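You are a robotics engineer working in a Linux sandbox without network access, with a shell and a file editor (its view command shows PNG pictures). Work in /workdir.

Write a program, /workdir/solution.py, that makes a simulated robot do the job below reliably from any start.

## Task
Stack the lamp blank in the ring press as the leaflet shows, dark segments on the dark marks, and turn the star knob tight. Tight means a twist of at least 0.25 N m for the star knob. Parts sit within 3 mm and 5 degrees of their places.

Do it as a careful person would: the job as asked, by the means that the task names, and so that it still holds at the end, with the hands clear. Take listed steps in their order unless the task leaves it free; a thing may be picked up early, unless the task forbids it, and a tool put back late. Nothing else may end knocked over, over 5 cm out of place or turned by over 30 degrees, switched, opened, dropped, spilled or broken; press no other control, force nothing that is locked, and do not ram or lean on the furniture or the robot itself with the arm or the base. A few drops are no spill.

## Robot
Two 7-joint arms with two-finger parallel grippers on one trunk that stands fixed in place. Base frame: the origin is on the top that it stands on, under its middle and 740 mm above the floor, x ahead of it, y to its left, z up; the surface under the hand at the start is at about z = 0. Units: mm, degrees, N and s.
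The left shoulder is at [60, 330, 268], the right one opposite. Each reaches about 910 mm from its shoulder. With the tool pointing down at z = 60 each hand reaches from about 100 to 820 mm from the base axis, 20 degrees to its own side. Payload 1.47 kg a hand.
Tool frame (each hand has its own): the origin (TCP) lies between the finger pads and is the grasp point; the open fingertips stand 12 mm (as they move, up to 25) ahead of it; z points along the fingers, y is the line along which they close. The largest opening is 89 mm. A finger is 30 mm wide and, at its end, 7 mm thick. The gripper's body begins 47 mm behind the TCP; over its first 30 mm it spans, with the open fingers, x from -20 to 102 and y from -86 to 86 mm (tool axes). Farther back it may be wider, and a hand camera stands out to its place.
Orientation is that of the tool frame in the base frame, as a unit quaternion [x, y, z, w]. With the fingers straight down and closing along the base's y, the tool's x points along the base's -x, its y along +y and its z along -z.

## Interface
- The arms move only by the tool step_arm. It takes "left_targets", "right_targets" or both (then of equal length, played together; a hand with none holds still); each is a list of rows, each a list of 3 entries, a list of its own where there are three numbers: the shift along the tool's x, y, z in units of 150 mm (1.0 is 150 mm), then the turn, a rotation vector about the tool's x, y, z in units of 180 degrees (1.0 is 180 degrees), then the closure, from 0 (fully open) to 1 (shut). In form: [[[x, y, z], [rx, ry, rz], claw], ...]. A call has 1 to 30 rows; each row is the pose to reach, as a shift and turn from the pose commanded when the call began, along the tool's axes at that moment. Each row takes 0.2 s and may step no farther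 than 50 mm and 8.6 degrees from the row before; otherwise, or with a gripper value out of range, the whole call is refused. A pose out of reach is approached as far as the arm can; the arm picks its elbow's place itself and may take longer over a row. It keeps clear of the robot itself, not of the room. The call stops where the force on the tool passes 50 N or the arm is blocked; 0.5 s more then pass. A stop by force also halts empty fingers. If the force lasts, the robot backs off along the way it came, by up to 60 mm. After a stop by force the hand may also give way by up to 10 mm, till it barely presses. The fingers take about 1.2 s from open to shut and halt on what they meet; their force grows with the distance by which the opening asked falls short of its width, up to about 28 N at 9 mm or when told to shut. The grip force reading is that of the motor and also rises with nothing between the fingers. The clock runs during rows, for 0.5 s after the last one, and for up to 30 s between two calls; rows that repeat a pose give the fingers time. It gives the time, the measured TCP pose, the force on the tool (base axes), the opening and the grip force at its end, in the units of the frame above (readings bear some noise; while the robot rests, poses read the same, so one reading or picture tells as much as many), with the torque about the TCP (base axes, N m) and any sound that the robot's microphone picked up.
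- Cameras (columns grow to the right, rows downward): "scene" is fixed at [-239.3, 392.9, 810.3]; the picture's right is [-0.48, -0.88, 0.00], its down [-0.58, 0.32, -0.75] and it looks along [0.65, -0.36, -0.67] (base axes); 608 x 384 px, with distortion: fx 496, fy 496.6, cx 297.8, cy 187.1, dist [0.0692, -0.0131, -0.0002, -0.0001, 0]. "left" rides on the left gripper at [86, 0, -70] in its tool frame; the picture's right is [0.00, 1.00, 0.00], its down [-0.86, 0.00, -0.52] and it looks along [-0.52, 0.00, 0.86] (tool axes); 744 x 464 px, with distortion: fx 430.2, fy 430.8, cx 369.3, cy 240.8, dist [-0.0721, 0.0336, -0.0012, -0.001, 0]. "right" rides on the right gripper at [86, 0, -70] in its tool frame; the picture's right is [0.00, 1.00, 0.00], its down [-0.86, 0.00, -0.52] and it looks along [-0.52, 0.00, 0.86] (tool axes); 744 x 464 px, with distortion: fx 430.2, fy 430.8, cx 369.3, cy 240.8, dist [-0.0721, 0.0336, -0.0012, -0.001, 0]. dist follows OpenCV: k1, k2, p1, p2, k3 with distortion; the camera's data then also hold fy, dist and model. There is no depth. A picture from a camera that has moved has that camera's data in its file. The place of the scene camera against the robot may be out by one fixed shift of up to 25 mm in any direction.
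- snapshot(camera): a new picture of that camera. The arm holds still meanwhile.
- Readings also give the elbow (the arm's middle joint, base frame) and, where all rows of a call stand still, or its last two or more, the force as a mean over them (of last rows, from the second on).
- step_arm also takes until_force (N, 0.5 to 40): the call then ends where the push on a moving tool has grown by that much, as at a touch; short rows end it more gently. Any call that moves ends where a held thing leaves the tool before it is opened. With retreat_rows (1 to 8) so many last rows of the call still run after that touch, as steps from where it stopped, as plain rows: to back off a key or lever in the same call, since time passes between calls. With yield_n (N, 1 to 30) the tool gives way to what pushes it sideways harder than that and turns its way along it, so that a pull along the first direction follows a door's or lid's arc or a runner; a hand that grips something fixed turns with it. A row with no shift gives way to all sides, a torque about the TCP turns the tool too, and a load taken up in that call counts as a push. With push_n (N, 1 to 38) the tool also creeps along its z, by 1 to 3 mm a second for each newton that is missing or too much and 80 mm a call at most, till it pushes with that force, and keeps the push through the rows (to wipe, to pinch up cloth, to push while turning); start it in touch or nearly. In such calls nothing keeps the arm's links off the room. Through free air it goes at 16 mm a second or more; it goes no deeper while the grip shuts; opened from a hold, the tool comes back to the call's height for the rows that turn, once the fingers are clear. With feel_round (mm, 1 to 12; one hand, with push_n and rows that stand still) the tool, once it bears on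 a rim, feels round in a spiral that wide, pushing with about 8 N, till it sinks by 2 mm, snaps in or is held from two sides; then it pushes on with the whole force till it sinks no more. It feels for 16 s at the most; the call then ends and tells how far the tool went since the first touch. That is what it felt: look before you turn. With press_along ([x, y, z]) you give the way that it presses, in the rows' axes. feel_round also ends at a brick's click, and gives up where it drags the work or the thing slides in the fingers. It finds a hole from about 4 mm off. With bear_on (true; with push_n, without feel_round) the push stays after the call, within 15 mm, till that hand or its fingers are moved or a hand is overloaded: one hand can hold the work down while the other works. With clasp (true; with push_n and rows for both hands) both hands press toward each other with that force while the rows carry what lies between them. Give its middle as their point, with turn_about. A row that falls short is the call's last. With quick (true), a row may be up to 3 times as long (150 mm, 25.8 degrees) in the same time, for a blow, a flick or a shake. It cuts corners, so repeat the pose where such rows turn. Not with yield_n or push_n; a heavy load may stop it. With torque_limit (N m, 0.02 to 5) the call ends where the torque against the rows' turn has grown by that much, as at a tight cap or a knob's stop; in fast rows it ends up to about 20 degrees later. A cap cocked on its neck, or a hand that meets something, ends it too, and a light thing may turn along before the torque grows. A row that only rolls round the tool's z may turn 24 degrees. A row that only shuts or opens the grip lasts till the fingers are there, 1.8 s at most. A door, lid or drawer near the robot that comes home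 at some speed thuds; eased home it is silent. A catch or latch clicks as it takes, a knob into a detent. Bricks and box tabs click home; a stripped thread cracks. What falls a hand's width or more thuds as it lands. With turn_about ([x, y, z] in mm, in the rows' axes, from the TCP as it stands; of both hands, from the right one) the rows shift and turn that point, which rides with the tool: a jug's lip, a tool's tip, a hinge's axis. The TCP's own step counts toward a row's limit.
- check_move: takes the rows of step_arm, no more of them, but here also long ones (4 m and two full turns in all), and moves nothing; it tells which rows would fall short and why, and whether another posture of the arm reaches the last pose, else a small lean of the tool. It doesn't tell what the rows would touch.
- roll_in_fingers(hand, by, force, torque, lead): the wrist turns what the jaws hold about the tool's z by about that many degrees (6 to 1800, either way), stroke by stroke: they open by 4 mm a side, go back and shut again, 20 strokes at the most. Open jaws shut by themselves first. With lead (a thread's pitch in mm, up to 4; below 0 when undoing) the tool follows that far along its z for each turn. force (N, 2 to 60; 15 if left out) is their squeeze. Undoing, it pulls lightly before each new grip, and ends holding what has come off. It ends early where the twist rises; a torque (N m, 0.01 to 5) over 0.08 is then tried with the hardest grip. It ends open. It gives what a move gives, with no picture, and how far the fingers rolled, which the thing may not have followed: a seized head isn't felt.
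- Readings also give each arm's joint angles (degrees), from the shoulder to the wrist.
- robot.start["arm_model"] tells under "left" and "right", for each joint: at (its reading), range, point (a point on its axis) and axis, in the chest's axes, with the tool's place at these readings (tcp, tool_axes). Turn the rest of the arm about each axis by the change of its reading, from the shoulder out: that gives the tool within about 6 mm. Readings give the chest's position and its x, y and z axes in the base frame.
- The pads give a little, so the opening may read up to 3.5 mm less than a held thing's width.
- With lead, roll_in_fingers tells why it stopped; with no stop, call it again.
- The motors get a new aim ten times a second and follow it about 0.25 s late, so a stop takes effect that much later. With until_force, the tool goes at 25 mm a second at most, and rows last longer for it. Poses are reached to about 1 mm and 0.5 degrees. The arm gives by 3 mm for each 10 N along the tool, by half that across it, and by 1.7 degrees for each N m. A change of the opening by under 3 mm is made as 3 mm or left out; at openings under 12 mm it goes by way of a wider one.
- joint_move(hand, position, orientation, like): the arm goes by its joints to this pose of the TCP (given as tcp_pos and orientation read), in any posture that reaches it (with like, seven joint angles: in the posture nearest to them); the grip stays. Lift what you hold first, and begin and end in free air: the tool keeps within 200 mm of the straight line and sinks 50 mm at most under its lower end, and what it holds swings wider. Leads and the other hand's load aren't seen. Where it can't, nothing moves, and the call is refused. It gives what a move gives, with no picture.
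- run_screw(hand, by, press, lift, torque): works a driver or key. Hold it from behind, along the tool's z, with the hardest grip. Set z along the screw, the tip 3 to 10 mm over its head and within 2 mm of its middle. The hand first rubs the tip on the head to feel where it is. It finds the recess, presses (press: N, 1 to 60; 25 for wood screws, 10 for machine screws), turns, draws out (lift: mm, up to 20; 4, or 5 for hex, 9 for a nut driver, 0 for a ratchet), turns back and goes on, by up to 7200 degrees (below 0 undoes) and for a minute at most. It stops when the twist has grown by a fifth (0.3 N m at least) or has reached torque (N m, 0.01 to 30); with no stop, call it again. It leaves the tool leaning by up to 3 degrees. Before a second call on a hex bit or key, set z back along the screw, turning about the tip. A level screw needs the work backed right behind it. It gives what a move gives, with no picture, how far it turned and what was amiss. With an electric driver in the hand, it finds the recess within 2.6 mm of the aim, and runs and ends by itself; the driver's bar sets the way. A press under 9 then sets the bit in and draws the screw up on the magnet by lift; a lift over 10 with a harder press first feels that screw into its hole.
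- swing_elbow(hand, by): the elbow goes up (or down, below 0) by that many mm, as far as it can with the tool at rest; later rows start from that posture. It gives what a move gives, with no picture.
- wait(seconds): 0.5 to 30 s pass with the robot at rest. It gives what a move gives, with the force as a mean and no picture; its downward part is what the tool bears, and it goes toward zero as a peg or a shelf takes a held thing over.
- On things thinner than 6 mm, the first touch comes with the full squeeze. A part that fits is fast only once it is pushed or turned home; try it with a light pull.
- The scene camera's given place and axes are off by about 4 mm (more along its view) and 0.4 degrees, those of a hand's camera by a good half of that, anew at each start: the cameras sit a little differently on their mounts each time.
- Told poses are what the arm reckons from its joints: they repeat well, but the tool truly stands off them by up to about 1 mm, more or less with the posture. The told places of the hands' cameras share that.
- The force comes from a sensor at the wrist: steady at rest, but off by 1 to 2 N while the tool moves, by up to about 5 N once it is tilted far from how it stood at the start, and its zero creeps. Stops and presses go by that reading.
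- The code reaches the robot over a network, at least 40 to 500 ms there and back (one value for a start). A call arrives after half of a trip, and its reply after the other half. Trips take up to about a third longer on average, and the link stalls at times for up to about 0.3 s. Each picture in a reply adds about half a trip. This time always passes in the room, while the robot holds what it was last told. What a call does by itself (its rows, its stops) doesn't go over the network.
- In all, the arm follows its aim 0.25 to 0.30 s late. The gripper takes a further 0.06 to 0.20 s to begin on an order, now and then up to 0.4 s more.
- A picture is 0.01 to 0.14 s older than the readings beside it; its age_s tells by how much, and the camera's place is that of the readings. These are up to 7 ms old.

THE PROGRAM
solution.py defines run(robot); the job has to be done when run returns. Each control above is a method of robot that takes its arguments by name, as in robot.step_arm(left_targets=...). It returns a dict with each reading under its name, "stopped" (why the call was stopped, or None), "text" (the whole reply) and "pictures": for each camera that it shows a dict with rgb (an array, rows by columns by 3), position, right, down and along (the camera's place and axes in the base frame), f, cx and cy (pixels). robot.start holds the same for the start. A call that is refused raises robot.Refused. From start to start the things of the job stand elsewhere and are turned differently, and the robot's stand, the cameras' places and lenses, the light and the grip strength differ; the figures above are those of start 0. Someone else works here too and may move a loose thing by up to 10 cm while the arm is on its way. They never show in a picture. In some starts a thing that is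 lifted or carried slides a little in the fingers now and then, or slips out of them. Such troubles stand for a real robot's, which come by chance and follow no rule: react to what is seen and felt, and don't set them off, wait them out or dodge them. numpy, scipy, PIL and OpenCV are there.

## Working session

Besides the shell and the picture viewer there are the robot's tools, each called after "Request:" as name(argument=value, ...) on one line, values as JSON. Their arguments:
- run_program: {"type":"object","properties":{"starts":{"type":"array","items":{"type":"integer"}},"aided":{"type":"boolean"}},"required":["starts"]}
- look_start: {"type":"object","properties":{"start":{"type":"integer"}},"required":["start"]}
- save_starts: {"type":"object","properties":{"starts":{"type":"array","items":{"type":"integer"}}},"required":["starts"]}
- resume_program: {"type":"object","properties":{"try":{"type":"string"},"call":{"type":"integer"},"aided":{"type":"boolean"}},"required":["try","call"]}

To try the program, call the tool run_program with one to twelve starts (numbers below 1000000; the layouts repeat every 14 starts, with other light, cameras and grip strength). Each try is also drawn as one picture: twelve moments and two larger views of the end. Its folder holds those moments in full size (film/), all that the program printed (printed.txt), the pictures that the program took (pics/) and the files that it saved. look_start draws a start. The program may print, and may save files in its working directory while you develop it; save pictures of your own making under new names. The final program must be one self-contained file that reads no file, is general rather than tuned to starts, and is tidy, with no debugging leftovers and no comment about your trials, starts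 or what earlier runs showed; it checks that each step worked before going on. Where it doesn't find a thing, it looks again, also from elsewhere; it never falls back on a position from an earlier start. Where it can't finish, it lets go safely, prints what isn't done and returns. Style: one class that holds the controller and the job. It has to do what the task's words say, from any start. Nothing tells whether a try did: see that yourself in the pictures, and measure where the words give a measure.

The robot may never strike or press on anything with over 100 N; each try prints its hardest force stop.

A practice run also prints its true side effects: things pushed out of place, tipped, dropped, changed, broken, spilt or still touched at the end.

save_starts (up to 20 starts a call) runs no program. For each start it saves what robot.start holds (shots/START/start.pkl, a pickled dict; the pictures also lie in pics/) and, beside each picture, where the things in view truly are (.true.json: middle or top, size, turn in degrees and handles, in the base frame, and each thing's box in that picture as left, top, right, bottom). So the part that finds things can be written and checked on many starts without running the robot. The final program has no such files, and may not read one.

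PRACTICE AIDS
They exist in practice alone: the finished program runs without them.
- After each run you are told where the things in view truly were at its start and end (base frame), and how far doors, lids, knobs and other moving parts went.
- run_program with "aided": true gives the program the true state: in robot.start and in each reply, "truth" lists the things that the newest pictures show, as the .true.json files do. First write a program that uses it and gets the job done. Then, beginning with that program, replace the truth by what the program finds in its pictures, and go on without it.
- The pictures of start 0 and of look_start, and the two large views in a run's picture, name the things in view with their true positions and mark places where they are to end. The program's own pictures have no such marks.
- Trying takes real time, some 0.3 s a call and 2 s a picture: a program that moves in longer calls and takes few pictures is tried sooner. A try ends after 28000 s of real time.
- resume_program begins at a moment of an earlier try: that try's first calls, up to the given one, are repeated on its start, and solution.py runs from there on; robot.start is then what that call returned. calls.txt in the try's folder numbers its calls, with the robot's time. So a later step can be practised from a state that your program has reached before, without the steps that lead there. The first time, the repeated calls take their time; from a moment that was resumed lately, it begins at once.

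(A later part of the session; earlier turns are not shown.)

```bash
cd /workdir && python3 ev.py 031 | sed 's/ \[[0-9]*s\]//g'
```

```text
031_start56 s2#60 fetch; s3#110 fetch; s7#229 fetch; s7#265 DROP; s7#268 search; s7#279 ex:pale(484.1,77.6,25.6 y-10.6 t0.9); s7#279 NOPLAN; s7#279 forget:pale segment; s7#279 search; s7#291 ex:pale(484.3,77.9,26.3 y-11.3 t1.7); s7#291 NOPLAN; s7#291 forget:pale segment; s7#291 search; s7#301 ex:pale(483.7,77.3,24.7 y-10.7 t0.3); s7#301 NOPLAN; s7#301 forget:pale segment; s7#301 search; s7#308 ex:pale(483.5,76.9,25.5 y-10.1 t1.1); s7#308 NOPLAN; s7#308 forget:pale segment; s7#308 search; s7#315 ex:pale(483.6,77.8,25.2 y-10.4 t0.1); s7#315 NOPLAN; s7#315 forget:pale segment; s7#315 search; s7#325 ex:pale(484.0,76.8,25.7 y-9.9 t0.4); s7#325 NOPLAN; s7#325 forget:pale segment; s7#325 search; s7#334 ex:pale(483.8,77.3,25.2 y-10.8 t0.2); s7#334 NOPLAN; s7#334 forget:pale segment; s7#334 search; s7#343 ex:pale(483.9,76.7,25.3 y-9.7 t0.7); s7#343 NOPLAN; s7#343 forget:pale segment; s7#343 search; s7#354 ex:pale(483.8,77.3,24.5 y-10.4 t0.3); s7#354 NOPLAN; s7#354 forget:pale segment; s7#354 search; s7#364 ex:pale(483.8,77.1,25.3 y-10.3 t0.5); s7#364 NOPLAN; s7#364 forget:pale segment; s7#364 search; s7#373 ex:pale(483.9,78.0,25.0 y-10.3 t0.8); s7#373 NOPLAN; s7#373 forget:pale segment; s7#373 search; s7#382 ex:pale(484.0,76.8,25.4 y-9.8 t0.7); s7#382 END stack 7 real 680s
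031_start62 s0#23 pick-FAIL; s0#23 search; s0#33 ex:dark(510.0,287.0,0.2 y101.8 t0.5); s3#137 DROP; s3#140 search; s3#155 ex:dark(340.0,150.6,39.5 y-174.8 t89.3); s3#155 fetch; s5#241 DROP; s5#244 search; s5#247 ex:pale(228.8,25.0,0.8 y-9.2 t1.8); s6#298 DROP; s6#301 search; s6#309 ex:pale(325.6,228.7,35.4 y-18.1 t33.1); s6#309 fetch; s6#321 slid(-2,-3,-2deg); s8#396 DROP; s8#399 search; s8#403 ex:shoulder disc(490.1,171.4,1.7 y-20.9 t1.3); s10#457 DROP; s10#460 search; s10#469 ex:middle(361.9,242.9,57.6 y-20.3 t0.4); s10#469 fetch; s11#525 DROP; s11#528 search; s11#531 ex:small(462.7,230.9,0.6 y-138.4 t1.6); s12#571 feel[-0.5,-0.9,-0.6]; s13#609 DROP; s13#612 search; s13#623 ex:star knob(500.5,-50.0,0.5 y-9.3 t2.5); s13#705 END stack 14 real 1290s
031_start63 s0#27 slid(-4,4,-2deg); s1#49 refused; s2#73 SOUND:STOP stopped in row 6 (left hand): the held thing left the tool; s2#74 pick-FAIL; s2#74 search; s2#80 ex:dark(262.1,-74.1,0.3 y175.5 t1.0); s3#105 fetch; s3#150 DROP; s3#153 search; s3#165 ex:dark(408.8,-211.8,15.1 y-64.9 t89.4); s3#165 fetch; s3#172 moved12.5:shoulder disc; s3#201 slid(-2,3,-1deg); s4#220 moved8.1:pale segment; s6#280 DROP; s6#283 search; s6#292 ex:pale(339.1,-153.2,17.9 y96.6 t0.4); s6#292 fetch; s8#372 moved12.0:shoulder disc; s8#386 feel[0.6,0.2,-80.3]; s9#399 SOUND:TOP stopped in row 6 (right hand): the held thing left the tool; s9#400 pick-FAIL; s9#400 search; s9#403 ex:large(620.9,44.1,0.3 y62.3 t0.7); s9#414 DROP; s9#417 search; s9#422 ex:large(597.8,66.3,0.6 y126.5 t1.2); s10#457 DROP; s10#460 search; s10#466 ex:middle(550.5,-250.7,0.1 y65.8 t0.2); s10#473 SOUND:TOP stopped in row 6 (right hand): the held thing left the tool; s10#474 pick-FAIL; s10#474 search; s10#477 ex:middle(554.3,-250.5,0.1 y38.6 t0.3); s11#512 DROP; s11#515 search; s11#518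 ex:small(615.2,-19.0,0.4 y-100.7 t1.0); s11#534 feel[-0.7,1.1,-0.8]; s13#561 fetch; s13#589 slid(-0,0,2deg); s13#597 DROP; s13#600 search; s13#613 ex:star knob(244.9,-150.7,7.2 y-102.3 t41.1); s13#613 fetch; s13#705 END stack 14 real 1251s
031_start66 s2#79 refused; s2#81 refused; s2#85 SOUND:TOP stopped in row 2 (left hand): the held thing left the tool; s2#87 search; s2#103 ex:dark(456.6,6.2,23.3 y89.4 t20.9); s2#103 fetch; s3#159 fetch; s3#177 slid(0,-2,3deg); s3#192 slid(-5,7,0deg); s3#196 DROP; s3#199 search; s3#211 ex:dark(473.6,-108.4,0.3 y67.3 t0.6); s6#294 DROP; s6#297 search; s6#315 ex:pale(367.8,108.1,22.5 y-13.2 t11.5); s6#315 fetch; s10#447 travel-FAIL; s13#517 DROP; s13#520 search; s13#534 ex:star knob(353.3,-115.4,30.4 y38.5 t179.1); s13#534 fetch; s13#541 SOUND:TOP stopped in row 5 (left hand): the held thing left the tool; s13#542 pick-FAIL; s13#542 search; s13#557 ex:star knob(358.6,-115.0,30.5 y37.1 t178.9); s13#557 fetch; s13#565 travel-FAIL; s13#565 travel-FAIL; s13#565 travel-FAIL; s13#569 refused; s13#571 refused; s13#576 travel-FAIL; s13#576 travel-FAIL; s13#576 travel-FAIL; s13#576 travel-FAIL; s13#577 travel-FAIL; s13#577 travel-FAIL; s13#577 travel-FAIL; s13#577 travel-FAIL; s13#577 travel-FAIL; s13#577 travel-FAIL; s13#577 travel-FAIL; s13#579 travel-FAIL; s13#579 travel-FAIL; s13#579 travel-FAIL; s13#579 travel-FAIL; s13#579 travel-FAIL; s13#579 travel-FAIL; s13#586 forget:star knob; s13#586 forget:star knob; s13#586 pick-FAIL; s13#586 search; s13#594 travel-FAIL; s13#597 ex:None; s13#597 search; s13#599 moved17.1:washer; s13#605 ex:star knob(363.4,-112.3,34.9 y36.5 t167.8); s13#605 fetch; s13#612 refused; s13#617 refused; s13#619 refused; s13#621 refused; s13#623 refused; s13#633 travel-FAIL; s13#634 travel-FAIL; s13#636 travel-FAIL; s13#636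 travel-FAIL; s13#636 travel-FAIL; s13#639 travel-FAIL; s13#641 travel-FAIL; s13#641 travel-FAIL; s13#641 travel-FAIL; s13#641 travel-FAIL; s13#641 travel-FAIL; s13#644 travel-FAIL; s13#644 travel-FAIL; s13#644
031_start68 s0#24 slid(-8,11,-0deg); s2#109 refused; s3#142 DROP; s3#145 search; s3#150 ex:dark(660.4,-41.3,0.8 y80.3 t2.8); s3#166 slid(-2,4,2deg); s5#212 travel-FAIL; s5#215 refused; s8#311 DROP; s8#314 search; s8#325 ex:shoulder disc(550.8,-365.0,2.5 y-146.0 t1.8); s10#387 DROP; s10#390 search; s10#395 ex:middle(444.6,103.0,0.4 y-117.9 t1.0); s10#403 pick-FAIL; s10#403 search; s10#405 ex:middle(359.9,126.0,0.9 y-56.8 t2.0); s11#440 DROP; s11#443 search; s11#454 ex:small(508.4,40.9,18.0 y-59.9 t0.7); s11#454 fetch; s12#513 feel[2.8,2.3,-0.7]; s13#529 DROP; s13#532 search; s13#540 ex:star knob(271.2,-37.2,7.1 y-168.1 t40.5); s13#540 fetch; s13#638 END stack 14 real 1232s
```

```bash
cd /workdir && ls && cat conf.json && cat solution.py && wc -l src/*.py lamp.py
```

```text
__pycache__
all9.sh
build.py
cam.py
carve.py
collect.py
conf.json
dev.py
devlib.py
ds.py
ed.py
ev.py
kin.py
lamp.py
lay.py
lg.sh
lk.py
maps.py
meas.py
ov.py
p1.py
p2.py
p3.py
pics
runs
s1.py
s2.py
s2a.py
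s3.py
s4.py
s5.py
shots
solution.py
src
st
start0
t1.py
t10.py
t11.py
t12.py
t13.py
t14.py
t15.py
t16.py
t17.py
t18.py
t19.py
t2.py
t20.py
t21.py
t22.py
t23.py
t24.py
t25.py
t26.py
t27.py
t28.py
t29.py
t3.py
t30.py
t31.py
t4.py
t5.py
t6.py
t7.py
t8.py
t9.py
truth.py
v.py
{"chaos":{"p":0.6,"at":[3,5,6,7,8,9,10,11,12,13]},"stuck":14}
import sys; sys.path.insert(0,'/workdir')
from dev import run
   322 src/a_geo.py
   119 src/b_vis.py
   168 src/c_fit.py
   465 src/d_find.py
   262 src/e_plan.py
   358 src/f_job.py
   487 src/g_work.py
  2181 lamp.py
  4362 total
```

```bash
cd /workdir && cat src/e_plan.py src/f_job.py
```

```text
# ---------------------------------------------------------------- keeping clear

HOVER = 62.0
JOINT_WEIGHT = np.array([1.0, 1.2, 0.8, 0.8, 0.45, 0.5, 0.25])
TABLE = solid(pose((0, 0, -500)), (3000, 3000, 500))
CEILING = solid(pose((0, 0, 1350)), (3000, 3000, 500))


def hand_balls(opening):
    """Balls that cover a gripper and its camera, as rows of centre (tool axes) and radius."""
    side = np.array([(0, 24, -126, 42), (3, 27, -75, 42), (0, opening / 2 + 28, -52, 26), (0, opening / 2 + 10, -20, 23),
                     (0, opening / 2 + 5, fingertip(opening) - 12, 20)])
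    return np.vstack([side, side * (1, -1, 1, 1), [(-32, 0, -100, 42), (89, 0, -83, 27), (56, 0, -110, 29)]])


def load_balls(bodies):
    """Balls that cover held solids, which are given in tool axes."""
    rows = []
    for body in bodies:
        half = body.half + (body.radius, body.radius, 0)
        counts = np.ceil(half / 22).astype(int)
        cells = (np.indices(counts).reshape(3, -1).T * 2 + 1 - counts) * half / counts
        cells = cells[gap_to(solid(np.eye(4), body.half, body.radius), cells) < 2]
        rows.append(np.c_[carry(body.frame, cells), np.full(len(cells), 0.8 * norm(half / counts))])
    return np.vstack(rows + [np.zeros((0, 4))])


def hand_points(opening):
    """Points that cover the surface of a gripper and its camera, in tool axes."""
    points = []
    for low, high in finger_boxes(opening) + BODY_BOXES:
        lines = [np.linspace(a, b, int((b - a) / 9) + 2) for a, b in zip(low, high)]
        grid = np.stack(np.meshgrid(*lines), -1).reshape(-1, 3)
        points.append(grid[((grid == low) | (grid == high)).any(1)])
    return np.vstack(points)


def part_points(kind):
    return np.vstack([edges_of(outline, z, 6)[:, :3] for outline, bottom, top in prisms(kind) for z in (bottom, top)]
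                     + [at_height(outline, top) for outline, _, top in prisms(kind)])


def all_balls(hand, joints, carried):
    """Centres and radii of the balls of an arm and of those that it carries."""
    origins, axes = link_frames(hand, joints)
    centres = origins[..., None, 6, :] + np.einsum('...ij,nj->...ni', axes[..., 6, :, :], carried[:, :3])
    return np.concatenate([arm_balls(hand, joints), centres], -2), np.r_[ARM_BALLS[:, 4], carried[:, 3]]


def make_gauge(hand, keep_off, carried, other=None):
    """A function that tells, for sets of joint angles, by how much each ball is farther than need be from each
    obstacle. keep_off lists (solid, distance); other holds the balls of the other arm."""
    links = np.r_[BALL_LINK, np.full(len(carried), 6)]
    moving = np.arange(len(links)) > 3
    one, two = np.nonzero((links[:, None] < 2) & (links > 3) | (links[:, None] == 3) & (links == 6))

    def gauge(joints):
        centres, radii = all_balls(hand, np.atleast_2d(joints), carried)
        slack = [norm(centres[:, one] - centres[:, two]) - radii[one] - radii[two] - 8]
        centres, radii = centres[:, moving], radii[moving]
        slack += [gap_to(body, centres) - radii - distance for body, distance in keep_off]
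        if other is not None:
            slack.append((norm(centres[:, :, None] - other[0][3:]) - other[1][3:]).min(2) - radii - 28)
        return np.concatenate(slack, 1)
    return gauge


def joint_distance(one, other):
    return norm((np.asarray(one) - other) * JOINT_WEIGHT)


def nearness(one, other):
    """1 for the same posture, falling to 0 for quite different ones."""
    return np.exp(-(joint_distance(one, other) / 28) ** 2)


def strain(joints):
    """A cost for joints near their stops and for an arm near full stretch."""
    room = np.minimum(joints - JOINT_RANGE[:, 0], JOINT_RANGE[:, 1] - joints)
    return (np.maximum(32 - room, 0) ** 2).sum(-1) / 12 + np.maximum(50 - joints[..., 3], 0) ** 2 / 10


def find_path(gauge, start, goals, random, rounds=500):
    """Joint angles that lead by straight steps from start to one of the goals, or None.

    What is too near an obstacle at either end may stay that near, but come no nearer.
    """
    floor = np.minimum(0, np.minimum(gauge(start)[0], gauge(goals).min(0)) - 1.5)

    def free_part(a, b):
        line = np.linspace(a, b, int(joint_distance(a, b) / 1.5) + 2)[1:]
        blocked = np.flatnonzero((gauge(line) < floor).any(1))
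        return line if len(blocked) == 0 else line[:max(blocked[0] - 1, 0)], len(blocked) == 0

    def grow(tree, target):
        near = tree[int(np.argmin(joint_distance([path[-1] for path in tree], target)))]
        line, whole = free_part(near[-1], target)
        if len(line):
            tree.append(near + [line[-1]])
        return len(line) > 0, whole

    for goal in goals:
        if free_part(start, goal)[1]:
            return [start, goal]
    trees = [[[start]], [[goal] for goal in goals]]
    for k in range(rounds):
        between = start + (goals[random.integers(len(goals))] - start) * random.random()
        target = between + random.normal(size=7) * min(8 + 0.25 * k, 70) / JOINT_WEIGHT ** 0.5
        one, other = trees[k % 2], trees[1 - k % 2]
        if grow(one, np.clip(target, JOINT_RANGE[:, 0] + 12, JOINT_RANGE[:, 1] - 12))[0] and grow(other, one[-1][-1])[1]:
            path = trees[0][-1] + trees[1][-1][-2::-1]
            break
    else:
        return None
    for _ in range(40):
        if len(path) > 2:
            i, j = sorted(random.choice(len(path) - 1, 2, replace=False))
            a, b = (path[n] + (path[n + 1] - path[n]) * random.random() for n in (i, j))
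            if free_part(a, b)[1]:
                path = path[:i + 1] + [a, b] + path[j + 1:]
    short = [0]
    while short[-1] < len(path) - 1:
        short.append(next(j for j in range(len(path) - 1, short[-1], -1)
                          if j == short[-1] + 1 or free_part(path[short[-1]], path[j])[1]))
    return [path[n] for n in short]


def lowered(hand, joints, in_tool, z):
    """The nearest posture in which a load hangs level with its foot at z, over the same place; else the same one."""
    load = tool_pose(hand, joints) @ in_tool
    tipping = np.cross(load[:3, 2], (0, 0, 1))
    tool = pose((*load[:2, 3], z), Rotation.from_rotvec(tipping).as_matrix() @ load[:3, :3]) @ inverse(in_tool)
    near = np.vstack([postures(hand, tool, joints[6] + np.arange(-30, 31, 2.0), 12), np.full(7, 1e3)])
    distances = joint_distance(near, joints)
    return near[distances.argmin()] if distances.min() < 70 else joints


def low_path(hand, gauge, path, in_tool):
    """Bends a path so that its load stays level and low, as far as that leaves the path free."""
    points = [path[0]]
    for start, end in zip(path, path[1:]):
        length = norm(np.diff(link_frames(hand, np.linspace(start, end, 20))[0][:, 6], axis=0)).sum()
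        points += list(np.linspace(start, end, int(max(length / 130, joint_distance(start, end) / 45)) + 2)[1:])
    first, last = (tool_pose(hand, joints) @ in_tool for joints in (path[0], path[-1]))
    floor = np.minimum(0, gauge(np.array(points)).min(0) - 3)
    for k in list(range(1, len(points) - 1)) * 2:
        load = tool_pose(hand, points[k]) @ in_tool
        z = max([HOVER + 8] + [end[2, 3] + 40 - apart(load, end) for end in (first, last) if end[2, 3] > 2 * HOVER])
        for height in z + np.array([0, 30, 70, 120]):
            joints = lowered(hand, points[k], in_tool, height) if height < load[2, 3] + 10 else points[k]
            if (gauge(np.linspace(joints, [points[k - 1], points[k + 1]], 12).reshape(-1, 7)) >= floor).all():
                points[k] = joints
                break
    return points


def hand_gap(tools, points, bodies):
    """The least distance of tool points from solids, on the straight way through some tool poses."""
    cloud = [carry(tools[0], points)]
    for start, end in zip(tools, tools[1:]):
        count = int(norm(end[:3, 3] - start[:3, 3]) / 14) + 1
        cloud += list(np.linspace(carry(start, points), carry(end, points), count + 1)[1:])
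    cloud = np.vstack(cloud)
    middle = (cloud.min(0) + cloud.max(0)) / 2
    extent = norm(cloud - middle).max()
    return min([gap_to(body, cloud).min() for body in bodies if gap_to(body, middle) < extent + 20], default=20.0)


# ---------------------------------------------------------------- places to look from

def viewing_pose(target, yaw, lean, distance):
    """A tool pose in which the hand's camera looks at a point from a distance."""
    axes = tool_axes(yaw, lean)
    return pose(target - axes @ (distance * CAMERA_AXIS + CAMERA_PLACE), axes)


def sureness(eye, places):
    """The chance that a part in plain view at each of some places is found."""
    return 0.97 - 0.8 * ramp(norm(places - eye), 400, 900)


def in_sight(tool, places, bodies):
    """For each of some places, the chance that a part there is found from a tool pose, with solids in the way."""
    eye = carry(tool, CAMERA_PLACE)
    x, y, z = ((places - eye) @ tool[:3, :3] @ turn(1, -31.3)).T
    inside = np.flatnonzero((np.abs(y) < 0.75 * z) & (x < 0.45 * z) & (x > -0.3 * z))
    sights = np.linspace(places[inside], eye, 12)[1:]
    free = np.min([gap_to(body, sights).min(0) for body in bodies], 0) > 12
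    return np.isin(np.arange(len(places)), inside[free]) * sureness(eye, places)


# ---------------------------------------------------------------- grips

def make_grip(kind, centre, across, width, lean, depth, short=False):
    """A grip that closes along the direction across, with the pads' lowest corner that deep under the part's top.
    Its tool pose is in the part's frame. The middle of what the pads cover lies at centre; in a short grip only their
    front reaches it. Its doubt is a cost for all that makes it less sure. Where the hand can't lean that far on the
    table, the part is put down on an edge, in the pose rest, and falls flat from there."""
    axes, usual = tool_axes(across - 90, lean), min(KINDS[kind].height - 1.8, 15.5)
    x, back = np.meshgrid(np.linspace(-15, 15, 31), np.arange(41.0))
    pad = np.c_[x.ravel(), 0 * x.ravel(), fingertip(width) - back.ravel()] @ axes.T
    lowest = pad[pad[:, 2].argmin()]
    covered = pad[np.abs(pad[:, 2] - lowest[2] - depth + 12) < 12]
    middle = lowest - 3 * turn(2, across - 90)[:, 0] if short else (covered.min(0) + covered.max(0)) / 2
    doubt = 1.5 * abs(lean - 36) * (kind != 'star knob' or lean != 0) + 40 * (width > KINDS[kind].width) + 30 * short
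    rest = pose(axes=tool_axes(across - 90, min(lean, 63)) @ axes.T)
    corners = np.vstack([at_height(outline, bottom) for outline, bottom, _ in prisms(kind)])
    return Record(tool=pose((*(centre - middle[:2]), KINDS[kind].height - depth - lowest[2]), axes), width=width,
                  lean=lean, doubt=doubt + 9 * max(usual - depth, 0), rest=raised(rest, -carry(rest, corners)[:, 2].min()))


def fitting_grips(kind):
    """The grips with which a part can be put in the press; the hand leans so that it passes the rod."""
    size, middle = KINDS[kind], np.zeros(2)
    if 'segment' in kind:
        return [make_grip(kind, np.array([0, side * aside]), 90 + 90 * side, size.width, lean, depth) for side in (-1, 1)
                for lean, depth, aside in ((36, 15.5, 0), (45, 15.5, 0), (55, 8, 13))]
    if kind == 'star knob':
        return [make_grip(kind, middle, 30, size.width, 0, 16)]
    return [make_grip(kind, middle, 0, size.width, lean, min(size.height - 1.8, 17)) for lean in (41, 50)]


def fetching_grips(kind):
    """All grips that can move a part about the table, the surest first."""
    size = KINDS[kind]
    holds = [(np.zeros(2), across, size.width) for across in ((30, 0) if kind == 'star knob' else (0,))]
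    if 'segment' in kind:
        holds = [(np.array(centre), across + half_turn, width) for half_turn in (0, 180) for centre, across, width in
                 (((0, 0), 0, 30), ((4, 4.6), 67.5, 57.4), ((4, -4.6), 112.5, 57.4), ((13, 0), 90, 62))]
    depths = {min(size.height - 1.8, depth) for depth in (17 if kind == 'shoulder disc' else 20, 13, 7)}
    grips = [make_grip(kind, *hold, lean, depth, short) for hold in holds for lean in (-25, 0, 20, 38, 48, 56, 63, 77, 89)
             for depth in depths for short in (False, True)[:1 + (30 < lean < 70 and depth > 7)]]
    # These are for a segment that stands on its broad side and for the knob upside down.
    grips += [make_grip(kind, np.array([16.5, 0]), 270, 61, 89, 24, True)] * ('segment' in kind)
    grips += [make_grip(kind, np.zeros(2), 30, size.width, 150, 51.5)] * (kind == 'star knob')
    return sorted(grips, key=lambda grip: grip.doubt)


def symmetries(kind, step=20):
    """Turns about its own axis that leave a part looking the same."""
    return (0,) if 'segment' in kind else range(0, 360, 60) if kind == 'star knob' else range(0, 360, step)


def like_poses(part, step=20):
    """The poses that a part can be taken to have; for one that stands on edge, either face may count as its top."""
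    flipped = part.frame @ pose((0, 0, KINDS[part.kind].height), turn(0, 180))
    frames = [part.frame] + [flipped] * bool(len(prisms(part.kind)) == 1 and tilt_of(flipped) < 130)
    return [frame @ flat_pose(0, 0, yaw) for frame in frames for yaw in symmetries(part.kind, step)]


def load_of(hand, kind, grip):
    """A part as a hand holds it with a grip; its frame is in tool axes."""
    return Record(hand=hand, kind=kind, frame=inverse(grip.tool), width=grip.width, rest=grip.rest)


def way_off(tool, slant):
    """The shift that lifts a hand off a part along the pads: straight up, or with a slant also back along the fingers."""
    away = np.array([*(slant * -tool[:2, 2]), 1])
    away -= (away @ tool[:3, 1]) * tool[:3, 1]
    return away * HOVER / max(away[2], 0.6)


# ---------------------------------------------------------------- the job

STROKE = 210.0
TRAVEL_COST = 0.4


def without(things, *gone):
    return [thing for thing in things if not any(thing is other for other in gone)]


class LampBlankJob:
    """Looks round, plans each move against what it has seen, and builds the stack part by part."""

    def __init__(self, robot):
        self.robot, self.state = robot, robot.start
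        self.random = np.random.default_rng(1)
        self.closure = {hand: 0.0 for hand in HANDS}
        self.mounts = {hand: np.zeros(6) for hand in HANDS}
        self.grey = {hand: np.float32(1) for hand in HANDS}
        self.press = self.sides = self.card = self.held = None
        self.loose, self.stack, self.sightings, self.mishaps = [], [], [], []
        self.places, self.unseen, self.tight = np.zeros((0, 3)), np.zeros(0), False
        self.astray = 0

    # ------------------------------------------------------------ readings

    def tool(self, hand):
        return pose(self.state[hand + '_tcp_pos'], Rotation.from_quat(self.state[hand + '_orientation']).as_matrix())

    def joints(self, hand):
        return np.array(self.state[hand + '_joint angles'], float)

    def opening(self, hand):
        return float(self.state[hand + '_opening'])

    def force(self, hand):
< truncated lines 301-385 >
            return np.r_[room[:, 11:].min(), room[-1, 4:11].min()]

        def crowding(joints):
            return (np.maximum(((160, 80), (36, 36)) - room_left(joints), 0) * ((2, 4), (20, 30))).sum()

        if (room_left(self.joints(other)) < (70, 40)).any():
            rests = self.rests(other)
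            cost = rests.cost + np.array([crowding(joints) for joints in rests.joints])
            if cost.min() < crowding(self.joints(other)) - 20:
                cost += TRAVEL_COST * joint_distance(rests.joints, self.joints(other))
                gauge = self.gauge(other)
                for index in np.argsort(cost)[:4]:
                    path = find_path(gauge, self.joints(other), rests.joints[index:index + 1], self.random, 250)
                    if path is not None and self.follow(other, path):
                        break

    def rests(self, hand):
        """Free postures with the hand pointing down, well above the table and if possible over it."""
        joints = self.random.uniform((-160, -50, -50, 70, 0, -25, 0), (160, 40, 50, 155, 0, 25, 0), (1500, 7))
        joints[:, 5] += 180 - joints[:, 3] - joints[:, 1]
        joints = joints * JOINT_SIGN[hand] + np.eye(7)[6] * self.joints(hand).clip(-120, 120)
        slack, tcp = self.gauge(hand)(joints).min(1), link_frames(hand, joints)[0][:, 6]
        cost = np.maximum(30 - slack, 0) + 1e3 * (slack < -8) + np.maximum(230 - tcp[:, 2], 0) + strain(joints)
        cost += 0.3 * np.maximum(-inside_table(self.press, self.sides, tcp), 0)
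        best = np.argsort(cost)[:300]
        return Record(joints=joints[best], cost=cost[best])

    # ------------------------------------------------------------ what there is to keep clear of

    def card_bodies(self):
        return [] if self.card is None else card_solids(self.card)

    def stack_bodies(self):
        return [body for part in self.stack for body in part_solids(part.kind, part.frame)]

    def blocks(self):
        """The prisms of the press and of all parts known to lie flat."""
        parts = self.stack + [part for part in self.loose if on_table(part.frame)]
        return placed(PRESS_PRISMS, self.press) + [block for part in parts for block in placed(prisms(part.kind), part.frame)]

    def room_bodies(self, hand):
        """Walls and the fixed parts of the robot, each with the distance to keep from it."""
        other = HANDS[hand == 'left']
        fixed = TRUNK + PEDESTALS[other] + PEDESTALS[hand][2:] + [post(*SHOULDER[other][:2], 66, 340, 210)]
        return [(wall, 24) for wall in side_solids(self.press, self.sides)] + [(body, 18) for body in fixed] + [(CEILING, 0)]

    def table_bodies(self):
        """The table, with room for any part that lies on it, and what stands higher on it."""
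        x, y = self.press[:2, 3]
        tall = [post(x, y, ROD_RADIUS, ROD_TOP)] + [post(x, y, 84, 45)] * bool(self.stack)
        tall += [body for part in self.stack[8:] for body in part_solids(part.kind, part.frame)]
        return [(TABLE, 42)] + [(body, 15) for body in tall] + [(body, 18) for body in self.card_bodies()]

    def carried(self, hand, held=None):
        held = held or self.held
        if held and held.hand == hand:
            return np.vstack([hand_balls(held.width), load_balls(part_solids(held.kind, held.frame))])
        return hand_balls(self.opening(hand))

    def gauge(self, hand, planned=None):
        """The gauge for an arm as things stand or, for a planned load, with the other arm out of the way.
        A load also has to stay low, over the table and fairly upright."""
        other, held = HANDS[hand == 'left'], planned or self.held
        gauge = make_gauge(hand, self.room_bodies(hand) + self.table_bodies(), self.carried(hand, held),
                           None if planned else all_balls(other, self.joints(other), self.carried(other)))

        def loaded(joints):
            origins, axes = link_frames(hand, np.atleast_2d(joints))
            return np.c_[gauge(joints), 340 - origins[:, 6, 2], inside_table(self.press, self.sides, origins[:, 6]),
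                         300 * (axes[:, 6, 2] @ held.frame[:3, 2] - 0.6)]
        return loaded if held and held.hand == hand else gauge

    # ------------------------------------------------------------ planning

    def approaches(self, hand, ways, opening, bodies, load=(), tolls=None):
        """The postures from which the hand can follow one of some ways, each a list of tool poses, with their costs.
        The ways may have tolls, which add to these."""
        carried = np.vstack([hand_balls(opening), load_balls(load)])
        room = make_gauge(hand, self.room_bodies(hand), carried)
        above, low = (make_gauge(hand, self.table_bodies(), balls) for balls in (carried, carried[:0]))
        points, found = hand_points(opening), []
        for index, tools in enumerate(ways):
            last = postures(hand, tools[-1])
            gap = hand_gap(tools, points, bodies) if len(last) else 0
            joints = postures(hand, tools[0])[::2] if gap > 2.5 else []
            if len(joints) == 0:
                continue
            chain, slack = joints, np.minimum(room(joints).min(1), above(joints).min(1) + 30)
            usable, cost = above(joints).min(1) > -11, strain(joints) + 4 * max(9 - gap, 0)
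            cost += 0 if tolls is None else tolls[index]
            for tool in tools[1:]:
                following = np.vstack([postures(hand, tool), np.full(7, 1e3)])
                jumps = joint_distance(chain[:, None], following)
                chain, usable = following[jumps.argmin(1)], usable & (jumps.min(1) < 40)
                slack = np.minimum(slack, np.minimum(room(chain).min(1), low(chain).min(1) + 6))
                cost += strain(chain) / (len(tools) - 1) + 2 * np.maximum(jumps.min(1) - 18, 0)
            cost += np.maximum(30 - slack, 0) ** 2 / 12
            cost += sum(60 * nearness(joints, shunned) for whose, shunned in self.mishaps if whose == hand)
            found += [(cost[k], index, joints[k]) for k in np.argsort(cost) if usable[k] and slack[k] > -8][:40]
        found = sorted(found, key=lambda item: item[0])[:360]
        if not found:
            return None
        cost, index, joints = map(np.array, zip(*found))
        return Record(cost=cost, index=index, joints=joints)

    def neighbours(self, but=None):
        """The solids that a hand near the table has to miss."""
        parts = [body for part in without(self.loose, but) for body in part_solids(part.kind, part.frame)]
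        grown = [solid(body.frame, body.half, skin=5) for body in self.card_bodies()]
        return parts + grown + press_solids(self.press) + PEDESTALS['left'] + PEDESTALS['right'] + HULLS + TRUNK[:2]

    def seats(self, kind):
        """The free places of a kind of part in the press."""
        if 'segment' not in kind:
            top = self.stack[-1].frame[2, 3] + KINDS[self.stack[-1].kind].height
            return [raised(self.press, top)]
        seats = [self.press @ flat_pose(0, 0, 90 * k + 45 * (kind == 'pale segment')) @ pose((SLOT_RADIUS, 0, PLATE_TOP))
                 for k in range(4)]
        return [seat for seat in seats if all(apart(seat, part.frame) > 20 for part in self.stack)]

    @staticmethod
    def ways_in(kind, seat):
        """Lists of poses through which a part can go to its seat; it is aimed from the second.
        Segments come in from outside over the fence, so that they wedge their neighbours apart; where room is short
        out there, they lean in a little."""
        if 'segment' in kind:
            return [[seat @ pose((x, 0, z), turn(1, -tip)) for x, z in ((start, 80), (out, 46), (out, 8), (0, 8), (0, 0))]
                    for start, out, tip in ((28, 6, 0), (8, 6, 0), (3, 3, 3.5))]
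        return [[raised(seat, ROD_TOP + above - seat[2, 3]) for above in (45, 20)] + [seat]]

    def plan_put(self, load, spot=None):
        """Options for taking a load to a spot on the table or, with none given, to a seat in the press."""
        places = [place @ flat_pose(0, 0, yaw) @ load.rest for place in (self.seats(load.kind) if spot is None else [spot])
                  for yaw in (range(0, 360, 20) if load.kind == 'star knob' else symmetries(load.kind))]
        if spot is None:
            ways = [way for place in places for way in self.ways_in(load.kind, place)]
            bodies = [body for body in self.neighbours() if body.frame[2, 3] + body.half[2] > FENCE_TOP + 1]
        else:
            ways, bodies = [[raised(place, HOVER), place] for place in places], self.neighbours() + self.stack_bodies()
        options = self.approaches(load.hand, [[frame @ inverse(load.frame) for frame in way] for way in ways], load.width + 2,
                                  bodies, part_solids(load.kind, load.frame),
                                  [12 * tilt_of(way[-1]) * (spot is None) for way in ways])
        return options and Record(**vars(options), ways=ways)

    def plan_grip(self, hand, part, grip):
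        """Options for taking a part with a grip, from straight above if there is room, else along the fingers."""
        corners = np.vstack([box_corners(*box) for box in finger_boxes(grip.width) + finger_boxes(grip.width + 18) + BODY_BOXES])
        tools = [frame @ grip.tool for frame in like_poses(part)]
        tools = [tool for tool in tools if carry(tool, corners)[:, 2].min() > 0.4 and len(postures(hand, tool))]
        if not tools:
            return None
        bodies, points = self.neighbours(part) + self.stack_bodies(), part_points(part.kind)
        real = without(bodies, *HULLS)
        least = min(hand_gap([part.frame], points, real) - 0.5, 5)
        for play, slant in ((18, 0), (9, 0), (18, 1), (9, 1)):
            ways = [[shifted(tool, way_off(tool, slant)), tool] for tool in tools
                    if hand_gap([part.frame, shifted(part.frame, way_off(tool, slant))], points, real) > least]
            options = self.approaches(hand, ways, grip.width + play, bodies, tolls=[60 * abs(way[1][2, 1]) for way in ways])
            if options:
                options.cost += 40 * (play < 18) + 20 * slant + grip.doubt
                return Record(**vars(options), ways=ways, hand=hand, part=part, grip=grip, play=play, spot=None)
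        return None

    def best_plan(self, pairs, limit=np.inf):
        """The cheapest of some pairs of a pick and a put that have a free way between them and cost less than limit.
        The pick's costs then include what follows."""
        choices = [Record(pick=pick, put=put, first=TRAVEL_COST * joint_distance(pick.joints, self.joints(pick.hand))[:, None],
                          cost=pick.cost[:, None] + put.cost + TRAVEL_COST * joint_distance(pick.joints[:, None], put.joints))
                   for pick, put in pairs if pick and put]
        for _ in range(6 * bool(choices)):
            choice = min(choices, key=lambda choice: (choice.first + choice.cost).min())
            pick, put, totals = choice.pick, choice.put, choice.first + choice.cost
            i, j = np.unravel_index(totals.argmin(), totals.shape)
            if totals[i, j] > limit:
                break
            load = load_of(pick.hand, pick.part.kind, pick.grip)
            path = find_path(self.gauge(pick.hand, load), pick.joints[i], put.joints[j:j + 1], self.random, 150)
            like_pick = nearness(pick.joints, pick.joints[i])
            if path is not None:
                return Record(**{**vars(pick), 'cost': choice.cost.min(1) + 200 * (like_pick < 0.2)}, total=totals[i, j])
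            choice.cost += 400 * np.outer(like_pick, nearness(put.joints, put.joints[j])) ** 0.25
        return None

    def plan_transfer(self, parts):
        """How to bring one of some like parts into the press: straight or, where that is awkward or it doesn't lie
        flat on the table, by way of a spot where it is gripped anew."""
        kind = parts[0].kind
        puts = [(hand, grip, self.plan_put(load_of(hand, kind, grip))) for hand in HANDS for grip in fitting_grips(kind)]
        puts = [entry for entry in puts if entry[2]]
        if not puts:
            return None
        best = self.best_plan((self.plan_grip(hand, part, grip), put) for part in parts if on_table(part.frame)
                              for hand, grip, put in puts)
        least = min(put.cost.min() + grip.doubt for _, grip, put in puts)
        for part in parts:
            if best is None or best.total > least + 190:
                best = self.plan_fetch(part, puts, least, np.inf if best is None else best.total - 30) or best
        return best

    def plan_fetch(self, part, puts, least, limit):
        """A plan that takes a part to a spot from which it goes into the press at not much over the least cost."""
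        picks = (self.plan_grip(hand, part, grip) for grip in fetching_grips(part.kind) for hand in HANDS)
        picks = sorted(islice(filter(None, picks), 12), key=lambda pick: pick.cost.min())[:5]
        if not picks or picks[0].cost.min() + least > limit:
            return None
        others, self.loose, plan = self.loose, without(self.loose, part), None
        for k, spot in enumerate(self.spots(part, {hand for hand, _, _ in puts}, picks[0].hand)):
            there = Record(kind=part.kind, frame=spot)
            onward = self.best_plan(((self.plan_grip(hand, there, grip), put) for hand, grip, put in puts), least + 130 + 2 * k)
            plan = onward and self.best_plan((pick, self.plan_put(load_of(pick.hand, part.kind, pick.grip), spot)) for pick in picks)
            if plan:
                plan.spot, plan.total = spot, plan.total + onward.cost.min()
                break
        self.loose = others
        return plan if plan and plan.total < limit else None

    def spots(self, part, takers, bringer):
        """Free places on the table, those first that both arms concerned reach with ease."""
        points = level_grid(flat_pose(300, 0), 600, 30, 10).reshape(-1, 3)
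        size = norm(prisms(part.kind)[0][0]).max()
        bodies = self.neighbours(part) + TRUNK
        room = np.min([gap_to(body, points) for body in bodies] + [inside_table(self.press, self.sides, points) - 40], 0) - size

        def unease(hand):
            return np.maximum(np.abs(norm(points[:, :2] - SHOULDER[hand][:2]) - 470) - 90, 0)

        cost = np.min([unease(hand) for hand in takers], 0) + unease(bringer) + 2 * np.maximum(90 - room, 0)
        cost += 0.1 * norm(points - self.press[:3, 3]) + 1e4 * (room < 15)
        cost += 30 * (norm(points[:, None] - self.places[self.unseen > 0.5]) < size + 30).sum(1)
        chosen = []
        for point in points[np.argsort(cost)[:int((cost < 1e4).sum())]]:
            if len(chosen) < 20 and all(norm(point - other) > 70 for other in chosen):
                chosen.append(point)
        return [flat_pose(*point[:2], yaw) for point in chosen
                for yaw in (range(0, 360, 45) if 'segment' in part.kind else (0,))]
```

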